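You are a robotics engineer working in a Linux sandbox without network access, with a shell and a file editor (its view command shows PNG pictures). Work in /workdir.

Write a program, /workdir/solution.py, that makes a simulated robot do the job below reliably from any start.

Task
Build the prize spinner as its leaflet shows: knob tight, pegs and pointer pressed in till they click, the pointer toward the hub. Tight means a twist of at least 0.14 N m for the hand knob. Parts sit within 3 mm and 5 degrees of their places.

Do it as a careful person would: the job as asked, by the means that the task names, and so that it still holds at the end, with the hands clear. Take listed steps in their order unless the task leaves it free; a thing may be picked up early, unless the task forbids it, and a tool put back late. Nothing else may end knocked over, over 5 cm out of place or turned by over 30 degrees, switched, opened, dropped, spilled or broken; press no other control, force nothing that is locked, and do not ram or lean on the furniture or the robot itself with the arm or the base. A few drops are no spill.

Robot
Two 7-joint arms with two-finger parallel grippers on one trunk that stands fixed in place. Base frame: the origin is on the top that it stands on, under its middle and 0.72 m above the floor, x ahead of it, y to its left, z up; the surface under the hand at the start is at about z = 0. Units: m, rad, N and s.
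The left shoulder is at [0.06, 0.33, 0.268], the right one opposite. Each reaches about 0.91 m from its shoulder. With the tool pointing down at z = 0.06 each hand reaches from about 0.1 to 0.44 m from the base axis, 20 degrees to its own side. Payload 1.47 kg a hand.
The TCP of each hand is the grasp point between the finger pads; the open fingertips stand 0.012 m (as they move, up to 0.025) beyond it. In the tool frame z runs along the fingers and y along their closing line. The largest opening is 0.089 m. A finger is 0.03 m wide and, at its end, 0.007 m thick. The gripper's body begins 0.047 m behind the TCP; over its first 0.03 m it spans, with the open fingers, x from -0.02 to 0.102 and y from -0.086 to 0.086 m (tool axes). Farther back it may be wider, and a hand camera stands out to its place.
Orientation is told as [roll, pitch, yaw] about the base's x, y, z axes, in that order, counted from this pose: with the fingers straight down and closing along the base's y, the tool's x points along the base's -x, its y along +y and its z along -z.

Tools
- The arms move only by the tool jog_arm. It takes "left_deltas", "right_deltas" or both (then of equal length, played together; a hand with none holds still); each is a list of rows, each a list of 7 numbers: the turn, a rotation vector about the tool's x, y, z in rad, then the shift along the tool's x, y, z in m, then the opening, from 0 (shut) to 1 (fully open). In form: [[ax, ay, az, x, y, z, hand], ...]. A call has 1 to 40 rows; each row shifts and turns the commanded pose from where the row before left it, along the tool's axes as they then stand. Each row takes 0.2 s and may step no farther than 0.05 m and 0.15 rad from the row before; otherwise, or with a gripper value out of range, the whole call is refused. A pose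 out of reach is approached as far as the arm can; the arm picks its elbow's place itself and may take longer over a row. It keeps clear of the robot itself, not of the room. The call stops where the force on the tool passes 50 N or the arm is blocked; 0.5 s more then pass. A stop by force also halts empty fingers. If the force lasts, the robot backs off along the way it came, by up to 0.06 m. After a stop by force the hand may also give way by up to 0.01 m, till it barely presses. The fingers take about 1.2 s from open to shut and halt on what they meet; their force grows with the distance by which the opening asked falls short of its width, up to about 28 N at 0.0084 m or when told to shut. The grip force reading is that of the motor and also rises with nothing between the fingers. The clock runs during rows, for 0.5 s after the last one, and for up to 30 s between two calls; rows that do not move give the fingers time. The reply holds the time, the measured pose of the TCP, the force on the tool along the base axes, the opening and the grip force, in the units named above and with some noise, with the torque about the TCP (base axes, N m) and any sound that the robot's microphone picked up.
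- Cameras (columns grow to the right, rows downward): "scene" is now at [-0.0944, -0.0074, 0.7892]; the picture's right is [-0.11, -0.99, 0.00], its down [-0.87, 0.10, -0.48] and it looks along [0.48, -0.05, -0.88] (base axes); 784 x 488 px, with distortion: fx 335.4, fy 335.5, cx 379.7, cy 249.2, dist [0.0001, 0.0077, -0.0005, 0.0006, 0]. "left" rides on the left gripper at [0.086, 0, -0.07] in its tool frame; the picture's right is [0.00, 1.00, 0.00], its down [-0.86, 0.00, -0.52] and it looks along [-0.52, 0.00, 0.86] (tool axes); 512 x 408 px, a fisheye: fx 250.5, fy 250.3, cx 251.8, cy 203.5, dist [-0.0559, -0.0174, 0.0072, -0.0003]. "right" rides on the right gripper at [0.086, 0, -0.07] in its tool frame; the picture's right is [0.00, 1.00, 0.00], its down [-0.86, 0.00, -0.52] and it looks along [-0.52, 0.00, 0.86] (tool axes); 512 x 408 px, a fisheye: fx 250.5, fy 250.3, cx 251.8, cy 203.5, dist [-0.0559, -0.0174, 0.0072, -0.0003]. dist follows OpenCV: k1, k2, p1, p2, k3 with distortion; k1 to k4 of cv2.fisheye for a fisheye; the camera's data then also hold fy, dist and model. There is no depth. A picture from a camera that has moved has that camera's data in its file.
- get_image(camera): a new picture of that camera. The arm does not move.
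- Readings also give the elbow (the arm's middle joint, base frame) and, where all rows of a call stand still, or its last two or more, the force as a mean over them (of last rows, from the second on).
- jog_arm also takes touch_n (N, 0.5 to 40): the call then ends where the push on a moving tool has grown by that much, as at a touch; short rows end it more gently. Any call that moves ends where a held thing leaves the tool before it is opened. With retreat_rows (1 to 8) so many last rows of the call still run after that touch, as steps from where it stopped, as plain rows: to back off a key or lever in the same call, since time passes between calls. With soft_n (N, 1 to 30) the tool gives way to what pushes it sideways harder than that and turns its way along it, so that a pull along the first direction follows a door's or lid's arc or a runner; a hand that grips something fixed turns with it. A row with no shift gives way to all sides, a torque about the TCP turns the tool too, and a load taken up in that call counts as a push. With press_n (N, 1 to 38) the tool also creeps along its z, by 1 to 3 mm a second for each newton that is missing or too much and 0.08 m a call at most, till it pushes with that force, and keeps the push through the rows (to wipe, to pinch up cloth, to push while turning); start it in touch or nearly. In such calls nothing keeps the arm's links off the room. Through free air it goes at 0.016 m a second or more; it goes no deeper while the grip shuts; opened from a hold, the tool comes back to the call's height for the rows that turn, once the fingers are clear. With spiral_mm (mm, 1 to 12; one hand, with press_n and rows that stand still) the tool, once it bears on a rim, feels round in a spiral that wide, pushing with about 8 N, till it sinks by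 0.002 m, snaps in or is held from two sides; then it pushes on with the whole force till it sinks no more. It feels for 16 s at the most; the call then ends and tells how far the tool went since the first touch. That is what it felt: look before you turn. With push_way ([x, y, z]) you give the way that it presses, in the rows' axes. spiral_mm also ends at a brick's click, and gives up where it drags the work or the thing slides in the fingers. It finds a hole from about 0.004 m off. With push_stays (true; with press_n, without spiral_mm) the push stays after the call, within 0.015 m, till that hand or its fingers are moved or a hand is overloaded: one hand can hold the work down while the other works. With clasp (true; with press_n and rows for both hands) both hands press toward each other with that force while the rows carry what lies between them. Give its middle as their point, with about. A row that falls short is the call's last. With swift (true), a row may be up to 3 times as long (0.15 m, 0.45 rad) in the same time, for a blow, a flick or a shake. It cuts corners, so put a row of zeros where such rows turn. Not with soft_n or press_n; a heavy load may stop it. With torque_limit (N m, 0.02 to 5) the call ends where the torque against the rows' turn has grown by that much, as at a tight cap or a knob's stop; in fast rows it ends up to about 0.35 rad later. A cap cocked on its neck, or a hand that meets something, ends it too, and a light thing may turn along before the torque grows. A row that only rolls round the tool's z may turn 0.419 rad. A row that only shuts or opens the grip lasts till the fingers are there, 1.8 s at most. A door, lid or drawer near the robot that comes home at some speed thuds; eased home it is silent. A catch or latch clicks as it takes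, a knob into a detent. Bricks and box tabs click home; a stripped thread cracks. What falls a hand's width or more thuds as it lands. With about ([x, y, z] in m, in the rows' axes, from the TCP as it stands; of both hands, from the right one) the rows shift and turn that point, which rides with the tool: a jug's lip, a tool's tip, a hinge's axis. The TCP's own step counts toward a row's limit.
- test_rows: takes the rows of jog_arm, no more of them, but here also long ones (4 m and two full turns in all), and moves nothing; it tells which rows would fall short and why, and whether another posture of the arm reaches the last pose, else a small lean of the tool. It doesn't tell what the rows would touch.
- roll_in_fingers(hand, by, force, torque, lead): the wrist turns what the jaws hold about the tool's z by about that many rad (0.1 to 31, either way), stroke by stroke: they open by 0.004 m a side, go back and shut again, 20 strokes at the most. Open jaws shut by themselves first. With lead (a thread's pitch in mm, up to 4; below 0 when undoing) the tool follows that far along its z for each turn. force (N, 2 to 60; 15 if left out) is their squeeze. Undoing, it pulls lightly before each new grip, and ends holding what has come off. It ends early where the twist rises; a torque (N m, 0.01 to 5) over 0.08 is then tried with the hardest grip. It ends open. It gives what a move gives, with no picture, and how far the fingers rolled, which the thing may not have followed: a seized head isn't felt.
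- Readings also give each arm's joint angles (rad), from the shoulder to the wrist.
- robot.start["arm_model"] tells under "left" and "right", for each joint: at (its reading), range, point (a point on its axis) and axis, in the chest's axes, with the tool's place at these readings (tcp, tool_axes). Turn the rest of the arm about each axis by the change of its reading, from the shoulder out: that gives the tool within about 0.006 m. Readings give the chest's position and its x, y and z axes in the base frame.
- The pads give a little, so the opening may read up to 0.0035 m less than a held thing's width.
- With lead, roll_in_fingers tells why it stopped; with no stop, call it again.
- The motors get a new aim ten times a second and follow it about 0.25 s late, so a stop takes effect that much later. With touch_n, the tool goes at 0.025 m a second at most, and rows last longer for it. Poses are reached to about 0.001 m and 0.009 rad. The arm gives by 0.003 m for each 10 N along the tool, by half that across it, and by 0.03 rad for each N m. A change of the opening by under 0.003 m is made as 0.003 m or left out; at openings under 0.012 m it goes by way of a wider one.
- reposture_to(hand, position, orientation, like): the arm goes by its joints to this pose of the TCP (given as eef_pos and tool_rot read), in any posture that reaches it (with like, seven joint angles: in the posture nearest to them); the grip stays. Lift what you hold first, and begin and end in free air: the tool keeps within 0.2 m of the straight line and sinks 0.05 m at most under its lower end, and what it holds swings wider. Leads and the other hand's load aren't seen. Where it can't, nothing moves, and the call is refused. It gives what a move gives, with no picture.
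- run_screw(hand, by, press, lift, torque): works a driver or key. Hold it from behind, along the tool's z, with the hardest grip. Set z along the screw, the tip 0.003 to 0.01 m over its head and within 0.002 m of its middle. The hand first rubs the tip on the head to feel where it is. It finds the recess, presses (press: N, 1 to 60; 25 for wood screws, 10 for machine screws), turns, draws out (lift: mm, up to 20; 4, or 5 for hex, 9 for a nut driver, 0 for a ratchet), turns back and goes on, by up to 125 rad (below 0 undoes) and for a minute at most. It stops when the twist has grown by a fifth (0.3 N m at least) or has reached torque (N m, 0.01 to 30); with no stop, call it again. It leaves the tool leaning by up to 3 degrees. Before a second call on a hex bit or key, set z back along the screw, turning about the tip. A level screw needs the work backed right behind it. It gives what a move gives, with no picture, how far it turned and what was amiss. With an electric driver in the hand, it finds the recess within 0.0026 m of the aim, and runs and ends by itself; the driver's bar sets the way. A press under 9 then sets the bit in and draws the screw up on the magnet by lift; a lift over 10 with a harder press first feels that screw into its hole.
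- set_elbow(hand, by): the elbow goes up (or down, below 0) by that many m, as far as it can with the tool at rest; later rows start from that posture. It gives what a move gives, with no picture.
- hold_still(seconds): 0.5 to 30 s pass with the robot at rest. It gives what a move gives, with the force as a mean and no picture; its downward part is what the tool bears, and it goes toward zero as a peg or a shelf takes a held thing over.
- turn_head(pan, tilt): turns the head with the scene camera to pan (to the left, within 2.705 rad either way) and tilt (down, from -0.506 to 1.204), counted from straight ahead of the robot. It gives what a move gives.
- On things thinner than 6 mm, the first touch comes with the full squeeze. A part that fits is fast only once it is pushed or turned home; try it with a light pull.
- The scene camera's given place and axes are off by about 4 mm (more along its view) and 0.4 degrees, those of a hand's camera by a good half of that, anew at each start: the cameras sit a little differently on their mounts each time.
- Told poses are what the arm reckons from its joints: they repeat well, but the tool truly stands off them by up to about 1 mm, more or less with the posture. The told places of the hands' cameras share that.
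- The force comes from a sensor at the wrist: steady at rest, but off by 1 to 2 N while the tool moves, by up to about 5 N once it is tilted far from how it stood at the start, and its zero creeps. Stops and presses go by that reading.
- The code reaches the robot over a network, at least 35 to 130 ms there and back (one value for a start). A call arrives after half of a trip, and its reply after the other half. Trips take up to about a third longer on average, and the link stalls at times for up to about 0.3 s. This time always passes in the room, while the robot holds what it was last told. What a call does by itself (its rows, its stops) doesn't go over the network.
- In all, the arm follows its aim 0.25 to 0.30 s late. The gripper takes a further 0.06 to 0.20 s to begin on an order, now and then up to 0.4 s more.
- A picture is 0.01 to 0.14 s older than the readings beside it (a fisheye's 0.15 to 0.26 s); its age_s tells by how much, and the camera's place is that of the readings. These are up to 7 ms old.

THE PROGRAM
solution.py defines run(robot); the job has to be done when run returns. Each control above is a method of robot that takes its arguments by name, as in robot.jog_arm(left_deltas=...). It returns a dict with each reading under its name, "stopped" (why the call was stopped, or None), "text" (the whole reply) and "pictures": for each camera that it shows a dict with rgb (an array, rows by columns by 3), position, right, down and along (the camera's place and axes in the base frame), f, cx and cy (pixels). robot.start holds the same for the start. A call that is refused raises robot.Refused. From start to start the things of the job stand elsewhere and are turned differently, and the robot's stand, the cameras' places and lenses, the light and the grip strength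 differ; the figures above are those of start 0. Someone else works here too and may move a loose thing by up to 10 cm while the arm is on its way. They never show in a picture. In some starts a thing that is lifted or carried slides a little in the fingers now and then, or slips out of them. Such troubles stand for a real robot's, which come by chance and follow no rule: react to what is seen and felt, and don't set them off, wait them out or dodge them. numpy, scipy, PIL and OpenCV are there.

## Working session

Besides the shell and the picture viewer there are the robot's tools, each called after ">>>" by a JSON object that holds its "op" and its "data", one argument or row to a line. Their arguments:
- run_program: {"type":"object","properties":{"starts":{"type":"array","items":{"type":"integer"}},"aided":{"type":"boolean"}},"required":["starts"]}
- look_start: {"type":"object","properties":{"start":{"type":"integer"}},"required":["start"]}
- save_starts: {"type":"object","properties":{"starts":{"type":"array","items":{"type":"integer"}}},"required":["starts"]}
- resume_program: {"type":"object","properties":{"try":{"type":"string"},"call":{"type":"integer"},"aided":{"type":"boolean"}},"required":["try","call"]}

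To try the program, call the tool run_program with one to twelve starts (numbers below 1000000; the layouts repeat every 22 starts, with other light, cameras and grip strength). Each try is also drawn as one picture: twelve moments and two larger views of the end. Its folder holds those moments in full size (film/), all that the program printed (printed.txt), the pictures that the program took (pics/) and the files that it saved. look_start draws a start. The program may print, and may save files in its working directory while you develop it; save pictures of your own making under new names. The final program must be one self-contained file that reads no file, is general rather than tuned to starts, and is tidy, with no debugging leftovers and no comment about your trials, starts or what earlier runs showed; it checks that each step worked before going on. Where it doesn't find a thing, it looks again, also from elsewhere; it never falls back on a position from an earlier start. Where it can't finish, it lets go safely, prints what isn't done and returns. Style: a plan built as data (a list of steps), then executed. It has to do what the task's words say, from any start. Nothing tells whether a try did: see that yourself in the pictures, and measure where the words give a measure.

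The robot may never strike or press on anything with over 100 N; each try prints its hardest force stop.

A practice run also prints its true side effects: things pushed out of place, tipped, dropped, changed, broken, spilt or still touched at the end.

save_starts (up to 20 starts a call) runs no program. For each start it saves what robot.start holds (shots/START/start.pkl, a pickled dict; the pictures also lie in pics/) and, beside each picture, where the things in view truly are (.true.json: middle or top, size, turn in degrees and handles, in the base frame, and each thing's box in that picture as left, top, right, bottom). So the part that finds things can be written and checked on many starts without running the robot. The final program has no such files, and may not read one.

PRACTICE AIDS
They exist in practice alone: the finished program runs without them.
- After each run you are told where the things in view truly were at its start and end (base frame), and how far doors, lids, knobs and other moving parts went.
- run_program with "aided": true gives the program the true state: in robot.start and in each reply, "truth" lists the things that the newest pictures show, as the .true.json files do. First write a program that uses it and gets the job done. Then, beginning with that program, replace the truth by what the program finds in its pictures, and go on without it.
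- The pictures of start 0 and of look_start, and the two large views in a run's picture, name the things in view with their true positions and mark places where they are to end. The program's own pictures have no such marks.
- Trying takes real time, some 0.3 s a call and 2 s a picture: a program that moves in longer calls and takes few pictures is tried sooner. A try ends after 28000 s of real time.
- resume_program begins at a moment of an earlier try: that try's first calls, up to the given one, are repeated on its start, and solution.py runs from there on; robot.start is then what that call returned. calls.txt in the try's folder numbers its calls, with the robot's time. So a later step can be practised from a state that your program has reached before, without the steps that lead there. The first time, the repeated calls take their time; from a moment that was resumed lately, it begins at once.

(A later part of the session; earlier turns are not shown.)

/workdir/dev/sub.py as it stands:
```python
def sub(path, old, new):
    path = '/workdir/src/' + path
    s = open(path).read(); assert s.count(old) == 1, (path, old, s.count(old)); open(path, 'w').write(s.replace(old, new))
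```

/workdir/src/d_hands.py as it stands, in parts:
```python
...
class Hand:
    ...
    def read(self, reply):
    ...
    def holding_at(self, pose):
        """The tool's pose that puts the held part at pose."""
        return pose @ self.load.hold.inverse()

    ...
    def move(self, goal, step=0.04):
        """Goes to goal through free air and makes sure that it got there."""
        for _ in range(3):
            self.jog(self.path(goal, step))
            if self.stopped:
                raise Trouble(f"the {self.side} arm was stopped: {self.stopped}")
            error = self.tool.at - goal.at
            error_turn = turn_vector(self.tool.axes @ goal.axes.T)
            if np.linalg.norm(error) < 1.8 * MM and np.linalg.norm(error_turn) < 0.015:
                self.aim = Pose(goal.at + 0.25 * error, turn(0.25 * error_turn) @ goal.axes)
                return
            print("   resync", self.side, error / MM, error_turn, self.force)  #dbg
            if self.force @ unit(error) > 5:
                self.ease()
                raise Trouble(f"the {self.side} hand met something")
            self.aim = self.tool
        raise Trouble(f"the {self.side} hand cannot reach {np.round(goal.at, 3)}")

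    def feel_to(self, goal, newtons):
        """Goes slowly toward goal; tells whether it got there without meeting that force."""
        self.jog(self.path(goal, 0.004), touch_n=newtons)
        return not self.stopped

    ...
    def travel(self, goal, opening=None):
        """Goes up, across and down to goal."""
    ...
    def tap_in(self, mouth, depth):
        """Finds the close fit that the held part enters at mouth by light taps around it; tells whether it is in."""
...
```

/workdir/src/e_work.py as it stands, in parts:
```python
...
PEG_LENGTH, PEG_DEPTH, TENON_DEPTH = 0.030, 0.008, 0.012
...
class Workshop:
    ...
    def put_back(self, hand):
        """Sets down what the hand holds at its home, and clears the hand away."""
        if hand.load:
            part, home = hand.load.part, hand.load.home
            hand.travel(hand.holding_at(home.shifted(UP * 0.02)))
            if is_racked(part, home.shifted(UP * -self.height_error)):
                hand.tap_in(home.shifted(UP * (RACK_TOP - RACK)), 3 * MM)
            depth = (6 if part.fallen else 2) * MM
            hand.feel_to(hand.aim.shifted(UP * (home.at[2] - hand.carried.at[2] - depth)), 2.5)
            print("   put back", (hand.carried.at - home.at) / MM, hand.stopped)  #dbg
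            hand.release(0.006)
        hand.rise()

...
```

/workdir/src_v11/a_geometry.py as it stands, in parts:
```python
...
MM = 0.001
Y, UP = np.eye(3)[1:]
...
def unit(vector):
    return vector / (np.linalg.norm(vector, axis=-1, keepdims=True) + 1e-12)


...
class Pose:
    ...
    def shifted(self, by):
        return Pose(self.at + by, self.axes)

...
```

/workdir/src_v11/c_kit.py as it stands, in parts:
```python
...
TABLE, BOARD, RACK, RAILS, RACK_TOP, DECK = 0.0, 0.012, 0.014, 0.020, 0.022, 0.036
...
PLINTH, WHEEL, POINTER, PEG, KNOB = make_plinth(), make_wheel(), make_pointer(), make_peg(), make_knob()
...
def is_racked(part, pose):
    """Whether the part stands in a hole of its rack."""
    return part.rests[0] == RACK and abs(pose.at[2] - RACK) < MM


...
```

```bash
cd /workdir; grep -v '^\s*$' runs/082_start1025/printed.txt | grep -v 'found\|grasp:\|survey\|  tug\|push z\|follow\|foot\|centred\|\[\]$' | awk '/ tap /{last=$0; next} {if(last){print last; last=""} print}' | cut -c1-150 | head -170
```

```text
== case (-8, 10, 0.15)
  gripped 0.0218 [-0.0888 -0.0058 -0.6462]
   T look 3 [376.0, -242.0, 94.0] [('pointer', 380, -240, 46, 0)]
   T look 4 [405.0, -141.0, 181.0] [('pointer', 402, -140, 133, 8)]
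  gauge 10.576851985840609
   T look 5 [405.0, -142.0, 142.0] [('pointer', 401, -142, 94, 9)]
   hold pointer [-1.2497 -0.6339 -0.1681] [-1.2797  7.5695  1.4454] sup 0.53 0.70 | 0.63 shift -2.5
   T look 6 [396.0, -102.0, 142.0] [('pointer', 398, -101, 93, 2)]
   hold pointer [ 0.0604 -0.0029 -0.0005] [ 0.0811 -0.2694 -0.1331] sup 0.69 0.71 | 0.69 shift -1.0
  socket [292.6346 -78.9569  36.1556] -1.2555849374593324 1.0 28
     tap 1 [-0.8  0.2 -3.4] -0.3
  gripped 0.0218 [-0.5075  0.133  -0.1556]
   T look 7 [405.0, -81.0, 96.0] [('pointer', 399, -81, 57, 1)]
   T look 8 [404.0, -142.0, 182.0] [('pointer', 398, -142, 143, 1)]
  gauge -0.058282449922973656
   T look 9 [403.0, -141.0, 132.0] [('pointer', 398, -141, 93, 0)]
   hold pointer [ 0.0326 -0.5099 -0.    ] [-0.1445  0.1236  0.3033] sup 0.75 0.72 | 0.82 shift 0.5
     tap 0 [-0.4 -0.1 -3.5] 0.0
   put back [ 0.2747 -0.0402  0.0009] stopped in row 2 (right hand): the force on the tool changed by as much as was asked; the commanded pose now lie
== case (8, 10, -0.15)
  gripped 0.0218 [ 0.0167 -0.2381 -0.0462]
   T look 12 [397.0, -238.0, 95.0] [('pointer', 380, -240, 46, 1)]
   T look 13 [403.0, -142.0, 182.0] [('pointer', 394, -142, 131, 9)]
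  gauge 10.952525437984063
   T look 14 [404.0, -141.0, 143.0] [('pointer', 395, -141, 92, 9)]
   hold pointer [1.8832 0.0698 0.0494] [ 1.8865 -9.0818  1.9834] sup 0.59 0.76 | 0.67 shift 1.5
   T look 15 [416.0, -98.0, 142.0] [('pointer', 399, -100, 93, 0)]
   hold pointer [ 0.0578  0.0715 -0.0003] [ 0.2068 -0.1712 -1.1084] sup 0.72 0.75 | 0.74 shift 0.0
  socket [293.1059 -78.9866  36.1556] -1.1172908021544063 1.0 28
     tap 4 [-0.7 -0.4 -3.8] 0.3
  gripped 0.0218 [-0.1844 -0.01   -0.5556]
   T look 16 [406.0, -81.0, 96.0] [('pointer', 399, -81, 57, 0)]
   T look 17 [404.0, -141.0, 182.0] [('pointer', 398, -141, 143, 1)]
  gauge 0.061762297331756366
   T look 18 [404.0, -142.0, 131.0] [('pointer', 398, -142, 93, 0)]
   hold pointer [-0.043  -0.8028  0.0003] [-0.4219 -0.0624 -0.0023] sup 0.74 0.77 | 0.72 shift 0.0
   resync right [ 0.894  -0.3255  1.5961] [-0.      0.0019  0.0032] [-1.2  0.   4.3]
     tap 1 [-0.1  0.3 -4. ] -6.3
   put back [ 0.0388  0.0144 -0.1033] stopped in row 2 (right hand): the force on the tool changed by as much as was asked; the commanded pose now lie
== case (8, 8, 0.15)
  gripped 0.0218 [0.389  0.4182 0.3538]
   T look 21 [393.0, -238.0, 93.0] [('pointer', 380, -240, 46, 0)]
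   T look 22 [405.0, -142.0, 183.0] [('pointer', 385, -144, 138, 8)]
  gauge 6.40010287597715
   T look 23 [405.0, -142.0, 138.0] [('pointer', 384, -144, 94, 9)]
   hold pointer [-17.8761  -4.4164   0.1367] [-1.3783  7.2916  2.1138] sup 0.41 0.79 | 0.64 shift -17.2
   T look 24 [414.0, -98.0, 140.0] [('pointer', 399, -100, 93, 2)]
   hold pointer [-0.8608 -0.4952  0.0065] [-0.1951  0.4837  1.3459] sup 0.73 0.78 | 0.72 shift -0.5
  socket [292.6805 -79.5348  36.1556] -1.1566111281447928 0.9285714030265808 28
     tap 0 [-0.1 -0.2 -4. ] 0.2
  gripped 0.0218 [-0.0574  0.5157  0.2444]
   T look 25 [406.0, -81.0, 97.0] [('pointer', 399, -81, 57, 1)]
   T look 26 [404.0, -141.0, 183.0] [('pointer', 398, -141, 143, 1)]
  gauge -0.16942618314187002
   T look 27 [404.0, -142.0, 132.0] [('pointer', 398, -141, 93, 1)]
   hold pointer [-0.104  -0.2422 -0.    ] [-0.0333 -0.0035  0.3096] sup 0.78 0.74 | 0.76 shift 0.5
     tap 0 [-0.4 -0.3 -3.4] 0.1
   put back [ 0.3508 -0.0655  0.1   ] stopped in row 2 (right hand): the force on the tool changed by as much as was asked; the commanded pose now lie
== case (-8, 6, -0.15)
  gripped 0.0218 [-0.446   0.068   0.5538]
   T look 30 [380.0, -242.0, 92.0] [('pointer', 380, -241, 46, 1)]
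   T look 31 [402.0, -142.0, 182.0] [('pointer', 409, -140, 138, 9)]
  gauge 4.3230011923825815
   T look 32 [404.0, -142.0, 137.0] [('pointer', 410, -139, 92, 8)]
   hold pointer [15.704   2.5277  0.0461] [ 1.6654 -7.7994 -1.2042] sup 0.39 0.77 | 0.77 shift 15.2
   T look 33 [400.0, -102.0, 138.0] [('pointer', 399, -102, 93, 0)]
   hold pointer [0.2431 0.0644 0.0003] [-0.0594 -0.1351  0.0844] sup 0.79 0.80 | 0.78 shift 0.0
  socket [293.0476 -79.1541  36.1556] -1.1556709479024008 1.0 28
     tap 4 [-0.2 -0.  -3.4] 0.2
  gripped 0.0218 [-0.0246 -0.2668 -1.0556]
   T look 34 [406.0, -82.0, 96.0] [('pointer', 399, -81, 57, 1)]
   T look 35 [404.0, -141.0, 181.0] [('pointer', 398, -141, 143, 1)]
  gauge -0.5014475353771682
   T look 36 [404.0, -142.0, 131.0] [('pointer', 397, -141, 93, 1)]
   hold pointer [ 0.1048 -0.2915 -0.0008] [-0.0264 -0.2911  1.3395] sup 0.72 0.72 | 0.66 shift 0.0
     tap 0 [ 0.1 -0.1 -3.2] -2.7
   put back [-0.013   0.0893  3.0001] stopped in row 2 (right hand): the force on the tool changed by as much as was asked; the commanded pose now lie
== case (0, 5, 0.28)
  gripped 0.0218 [-0.1535  0.2867 -0.2665]
   T look 39 [382.0, -241.0, 89.0] [('pointer', 379, -240, 46, 0)]
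   T look 40 [404.0, -141.0, 182.0] [('pointer', 389, -143, 141, 15)]
  gauge 3.042940886990912
   T look 41 [405.0, -141.0, 135.0] [('pointer', 388, -143, 95, 15)]
   hold pointer [-16.5252  -3.9466  -0.1068] [-2.2759 12.1408  1.5641] sup 0.45 0.78 | 0.56 shift -17.2
   T look 42 [405.0, -101.0, 138.0] [('pointer', 398, -100, 95, 2)]
   hold pointer [ 0.0728 -0.2447 -0.0001] [-0.1826 -0.1086  0.743 ] sup 0.79 0.80 | 0.59 shift -1.0
  socket [292.762  -79.1295  36.1556] -1.1974201469962917 1.0 28
     tap 0 [ 0.5 -0.5 -3.4] 0.2
  gripped 0.0218 [ 0.1627 -0.2091 -0.6556]
   T look 43 [406.0, -82.0, 96.0] [('pointer', 400, -81, 57, 1)]
   T look 44 [404.0, -142.0, 182.0] [('pointer', 398, -142, 143, 1)]
  gauge -1.1996249601255102
   T look 45 [405.0, -142.0, 130.0] [('pointer', 397, -142, 93, 2)]
   hold pointer [-0.2674 -0.6793 -0.0214] [ 0.3689 -2.3285  0.8192] sup 0.64 0.75 | 0.73 shift 0.0
   resync right [ 0.9782 -0.5652  1.658 ] [ 0.0026 -0.0002  0.0009] [-0.9 -0.4  3.5]
     tap 1 [-0.4  0.3 -3.3] -7.1
   put back [-0.4638  0.1043 -0.1407] stopped in row 2 (right hand): the force on the tool changed by as much as was asked; the commanded pose now lie
== case (0, 3, -0.28)
  gripped 0.0218 [-0.0202  0.5029  0.3335]
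   T look 48 [390.0, -238.0, 88.0] [('pointer', 380, -240, 46, 0)]
   T look 49 [404.0, -142.0, 182.0] [('pointer', 403, -141, 138, 18)]
  gauge 2.1493373349067495
   T look 50 [404.0, -142.0, 135.0] [('pointer', 402, -141, 90, 18)]
   hold pointer [13.9268  1.9954  0.3239] [  3.375  -17.8918   1.3368] sup 0.43 0.87 | 0.71 shift 12.7
   T look 51 [414.0, -99.0, 135.0] [('pointer', 399, -101, 94, 0)]
   hold pointer [-0.0563  0.2361 -0.0003] [ 0.3516 -0.164  -0.0889] sup 0.82 0.82 | 0.72 shift 0.0
  socket [293.0149 -79.1178  36.1556] -1.187382348802013 1.0 28
     tap 0 [-0.3  0.1 -4.8] -0.6
  gripped 0.0218 [-0.1906  0.1594  0.0444]
   T look 52 [406.0, -81.0, 97.0] [('pointer', 400, -81, 57, 0)]
   T look 53 [404.0, -141.0, 184.0] [('pointer', 398, -141, 144, 0)]
  gauge -0.11562202298495
   T look 54 [404.0, -141.0, 132.0] [('pointer', 398, -141, 93, 0)]
   hold pointer [ 0.0123 -0.7342  0.0002] [-0.3621 -0.2134  0.7346] sup 0.77 0.73 | 0.82 shift 0.0
     tap 0 [-0.4 -0.3 -3.3] 0.8
   put back [-0.1709 -0.375  -0.003 ] stopped in row 2 (right hand): the force on the tool changed by as much as was asked; the commanded pose now lie
== case (5, 0, 0)
  gripped 0.0218 [0.4288 0.0698 0.5   ]
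   T look 57 [392.0, -238.0, 86.0] [('pointer', 380, -241, 46, 0)]
   T look 58 [405.0, -142.0, 183.0] [('pointer', 394, -142, 143, 3)]
  gauge 0.0006903565280338975
   T look 59 [406.0, -142.0, 133.0] [('pointer', 395, -142, 93, 3)]
   hold pointer [-2.6555 -1.0413 -0.004 ] [ 0.0608 -1.2899  2.7409] sup 0.64 0.76 | 0.78 shift -2.5
   T look 60 [410.0, -101.0, 132.0] [('pointer', 399, -101, 93, 1)]
   hold pointer [-0.0151 -0.1038  0.    ] [-0.0079 -0.0335 -2.0672] sup 0.71 0.72 | 0.79 shift 0.0
  socket [292.9025 -79.3345  36.1556] -1.2647140782878565 0.8928571343421936 28
     tap 0 [-0.  -0.3 -3.5] 0.3
  gripped 0.0218 [-0.375   0.1286 -0.6556]
   T look 61 [406.0, -82.0, 96.0] [('pointer', 399, -81, 57, 0)]
   T look 62 [404.0, -141.0, 182.0] [('pointer', 398, -141, 143, 1)]
  gauge -0.06510088723194613
   T look 63 [403.0, -142.0, 132.0] [('pointer', 397, -142, 93, 0)]
   hold pointer [-0.3492 -0.8254 -0.0008] [-0.2394 -0.3106  1.2366] sup 0.74 0.76 | 0.74 shift 0.0
     tap 1 [ 0.   0.  -3.5] -2.7
   put back [-0.0883 -0.105   0.0003] stopped in row 2 (right hand): the force on the tool changed by as much as was asked; the commanded pose now lie
== case (3, 4, 0.08)
  gripped 0.0218 [-0.0594  0.3212  0.2438]
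   T look 66 [388.0, -239.0, 89.0] [('pointer', 380, -241, 46, 0)]
   T look 67 [405.0, -141.0, 183.0] [('pointer', 394, -142, 140, 1)]
  gauge 4.238826901607213
   T look 68 [405.0, -142.0, 137.0] [('pointer', 393, -142, 93, 1)]
   hold pointer [-5.3564 -2.0292  0.0049] [-0.7076  1.3467 -0.3939] sup 0.53 0.75 | 0.72 shift -5.4
   T look 69 [408.0, -101.0, 137.0] [('pointer', 398, -101, 93, 1)]
   hold pointer [0.0277 0.1181 0.0005] [ 0.2399 -0.1212 -0.8967] sup 0.76 0.77 | 0.76 shift 0.5
  socket [292.9239 -79.1165  36.1556] -1.2851869475021138 1.0 28
     tap 0 [-0.4  0.2 -3.4] 0.1
  gripped 0.0218 [0.6045 0.0509 0.0444]
   T look 70 [406.0, -82.0, 97.0] [('pointer', 400, -81, 57, 1)]
   T look 71 [404.0, -141.0, 183.0] [('pointer', 397, -141, 143, 1)]
  gauge -0.09924497122584114
   T look 72 [405.0, -142.0, 132.0] [('pointer', 398, -142, 93, 1)]
   hold pointer [ 0.349  -0.2256 -0.0001] [ 0.0659 -0.2404  1.8848] sup 0.71 0.70 | 0.71 shift 0.0
     tap 0 [ 0.1  0.3 -3.3] 0.2
   put back [-0.0983  0.0832  3.3095] stopped in row 2 (right hand): the force on the tool changed by as much as was asked; the commanded pose now lie
```

```bash
cd /workdir; grep -H -A1 'slid?' runs/0[5-7][0-9]*/printed.txt | grep -v '^--' | grep 'hold ' | sed 's/printed.txt-//; s/runs\///; s/  */ /g' | cut -c1-140 | head -70; echo; grep -H '   slid [-0-9]' runs/06[2-9]*/printed.txt runs/07*/printed.txt | sed 's/printed.txt//; s/runs\///' | awk '{printf "%s %.1f; ", $1, $3}'; echo; grep -h 'sit right\|does not find its hole\|not to be seen' runs/0[5-7]*/printed.txt | sed 's/peg [0-9]/peg/' | sort | uniq -c
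```

```text
050_start23/ hold knob [-0.0854 -0.008 2.171 ] [-0. -0.4034 -0. ] sup 0.66 42 tw 2.27
050_start24/ hold peg [-0.3114 -0.0157 2.822 ] [ 0. -0.1133 -0. ] sup 0.80 43 tw 2.37
052_start27/ hold pointer [-0.4792 0.8001 3.4131] [-0. 0. 4.7672] sup 0.50 110 tw 1.27
052_start28/ hold peg [ 0.4231 -0.0004 -0.9617] [-0. 0.6367 0. ] sup 0.44 58 tw -0.86
052_start29/ hold pointer [-0.1185 0.3937 1.5208] [0. 0. 1.788] sup 0.72 114 tw 1.31
052_start34/ hold knob [-0.0414 0.0005 0.9522] [0. 0. 0.] sup 0.69 42 tw 0.75
062_start202/ hold peg [-0.5999 0.0018 2.068 ] [ 0. -0.6991 -0. ] sup 0.73 42 tw 1.68
062_start205/ hold wheel [-0.5339 -0.1628 0.6196] [-0.0474 -0.0763 -0.0223] sup 0.42 182 tw -0.02
062_start205/ hold peg [ 0.2402 -0.0029 1.0529] [-0. -1.0923 0. ] sup 0.74 44 tw 1.56
062_start208/ hold peg [ 0.0188 -0.0092 1.7518] [-0. -0.4454 -0. ] sup 0.77 41 tw 1.84
063_start213/ hold knob [-0.1702 0.0079 2.3263] [0. 0. 0.] sup 0.58 38 tw 1.47
063_start213/ hold knob [0.1387 0.0015 1.6108] [0. 0. 0.] sup 0.60 39 tw 1.49
063_start214/ hold knob [ 0.1378 -0.0014 0.9518] [0. 0. 0.] sup 0.77 42 tw 0.95
063_start214/ hold knob [0.061 0.0008 2.2877] [0. 0. 0.] sup 0.86 42 tw 1.58
063_start216/ hold peg [ 0.3431 -0.0183 -0.3668] [-0. -0.136 0. ] sup 0.55 38 tw -0.01
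063_start222/ hold knob [0.0387 0.0003 0.6874] [0. 0. 0.] sup 0.88 42 tw 0.74
069_start301/ hold wheel [-0.2716 -0.02 0.339 ] [-0.0777 0.2333 0.2024] sup 0.43 182 tw -0.02
069_start306/ hold wheel [ 0.4589 -0.0064 4.427 ] [-0.0867 -0.1294 0.2289] sup 0.95 183 tw 3.64
069_start306/ hold peg [-0.1594 -0.0055 1.0328] [ 0. -1.3661 0. ] sup 0.78 43 tw 1.40
069_start306/ hold peg [-0.3256 0.0045 2.096 ] [ 0. -0.8876 0. ] sup 0.73 43 tw 1.99
069_start308/ hold peg [-0.1062 0.0178 1.8976] [-0. 0.1587 0. ] sup 0.75 44 tw 1.61
069_start310/ hold peg [-0.1255 -0.0079 2.0379] [-0. -0.1179 0. ] sup 0.70 44 tw 1.80
069_start310/ hold peg [-0.1921 -0.0009 1.9939] [-0. 0.2234 0. ] sup 0.71 44 tw 1.53
074_start1013/ hold peg [-0.0499 0.0182 2.4264] [-0. 0.0291 0. ] sup 0.71 43 tw 2.20
074_start1017/ hold knob [-0.0756 0.0047 1.3534] [0. 0. 0.] sup 0.74 42 tw 1.03
074_start1019/ hold wheel [-0.1738 0.0834 0.2998] [-0.2186 0.2266 0.1244] sup 0.48 183 tw 0.04
074_start1019/ hold wheel [-0.0368 0.1079 4.3078] [-0.0078 -0.1407 -0.1178] sup 0.45 186 tw 2.52

063_start216/: -0.8; 063_start220/: -1.8; 063_start220/: -1.9; 063_start220/: -2.4; 069_start306/: -1.9; 074_start1018/: 1.3; 074_start1019/: -1.8; 077_start1025/: -2.3; 
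      2 knob the knob does not sit right in the fingers
      3 look again: the plinth is not to be seen
      1 press in peg: the peg does not find its hole
      1 press in peg: the wheel is not to be seen on the axle
      1 press in the pointer: the pointer does not sit right in the fingers
      1 screw the knob tight: the knob does not sit right in the fingers
      3 washer the washer does not sit right in the fingers
```

```bash
cd /workdir; cat > /tmp/ed.py <<'EOF'
exec(open('/workdir/dev/sub.py').read())
sub('d_hands.py', 'if self.force @ unit(error) > 5:', 'if self.force @ unit(error) > 7:')
sub('e_work.py', '''            hand.travel(hand.holding_at(home.shifted(UP * 0.02)))
            if is_racked(part, home.shifted(UP * -self.height_error)):
                hand.tap_in(home.shifted(UP * (RACK_TOP - RACK)), 3 * MM)
''', '''            hand.travel(hand.holding_at(home.shifted(UP * 0.025)))
            if is_racked(part, home.shifted(UP * -self.height_error)):
                mouth = home.shifted(UP * (TENON_DEPTH if part is POINTER else PEG_DEPTH))
                if hand.feel_to(hand.holding_at(mouth.shifted(UP * 2 * MM)), 2.5):
                    hand.tap_in(mouth, 3 * MM)
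''')
EOF
python3 /tmp/ed.py; grep -n 'RACK_TOP' src/*.py; sed -n 12,22p src/e_work.py; sh dev/build.sh final; python3 dev/lint.py; sh dev/build.sh; cat dev/tr.sh
```

```text
src/c_kit.py:6:TABLE, BOARD, RACK, RAILS, RACK_TOP, DECK = 0.0, 0.012, 0.014, 0.020, 0.022, 0.036
src/c_kit.py:7:FLOORS = (BOARD, RACK_TOP, TABLE)
src/e_work.py:85:        if point[2] > RACK_TOP + 0.005:
TURNING = [0, 0, 0, 0, 0, 0.05]
SPINNING = [3 * MM, 3 * MM, 0.1 * MM, 0.002, 0.002, 0.1]
PLAY = {WHEEL: [2 * MM, 2 * MM, 0, 0.01, 0.01, 0.03], KNOB: [2 * MM, 0, 0, 0, 0, 0]}    # in the fingers
OTHER_WIDTHS = {TOPPLED[PEG]: [0.03], TOPPLED[POINTER]: [0.016, 0.027, 0.033]}
FLANK = 0.2             # the turn that lays a flank of the pointer's head flat on a pad
HOLE = Shape([], [trace(circle(3.5, 24), 0)])
BESIDE_SOCKET = SOCKET - 0.02 * Y      # where the held pointer's tenon shows against the plain deck
DECK_CORNER = SOCKET - 0.06 * Y        # where it is well clear of the wheel
SOCKET_RIM = Shape([], [PLINTH.shape.marks])
TENON = Shape([Prism(rectangle(-5, 5, -5, 5), 0, 12.5, 1.5), Prism(rectangle(-7.8, 7.8, -7.8, 7.8), 12.5, 30, 2)],
              plain=POINTER.shape.solids[:2])
1948 solution.py
once: ['__matmul__', 'run']
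undefined set()
['print(f"{name}: {trouble}")', 'print("Not done: " + "; ".join(left.name for left in PLAN[number:]))', 'print("The spinner is built.")']
2054 solution.py
cd /workdir
for d in runs/$1_start*; do echo "##### $d"; K='^[a-zA-Z]|^ ~.*(thud|pop|left the tool|force on the tool passed|blocked)|slid|^ pointer|hold pointer' D='^== |slope' python3 dev/sum.py $d | cut -c1-${2:-160} | uniq -c | sed 's/^ *1 //' | head -${3:-24}; done
```

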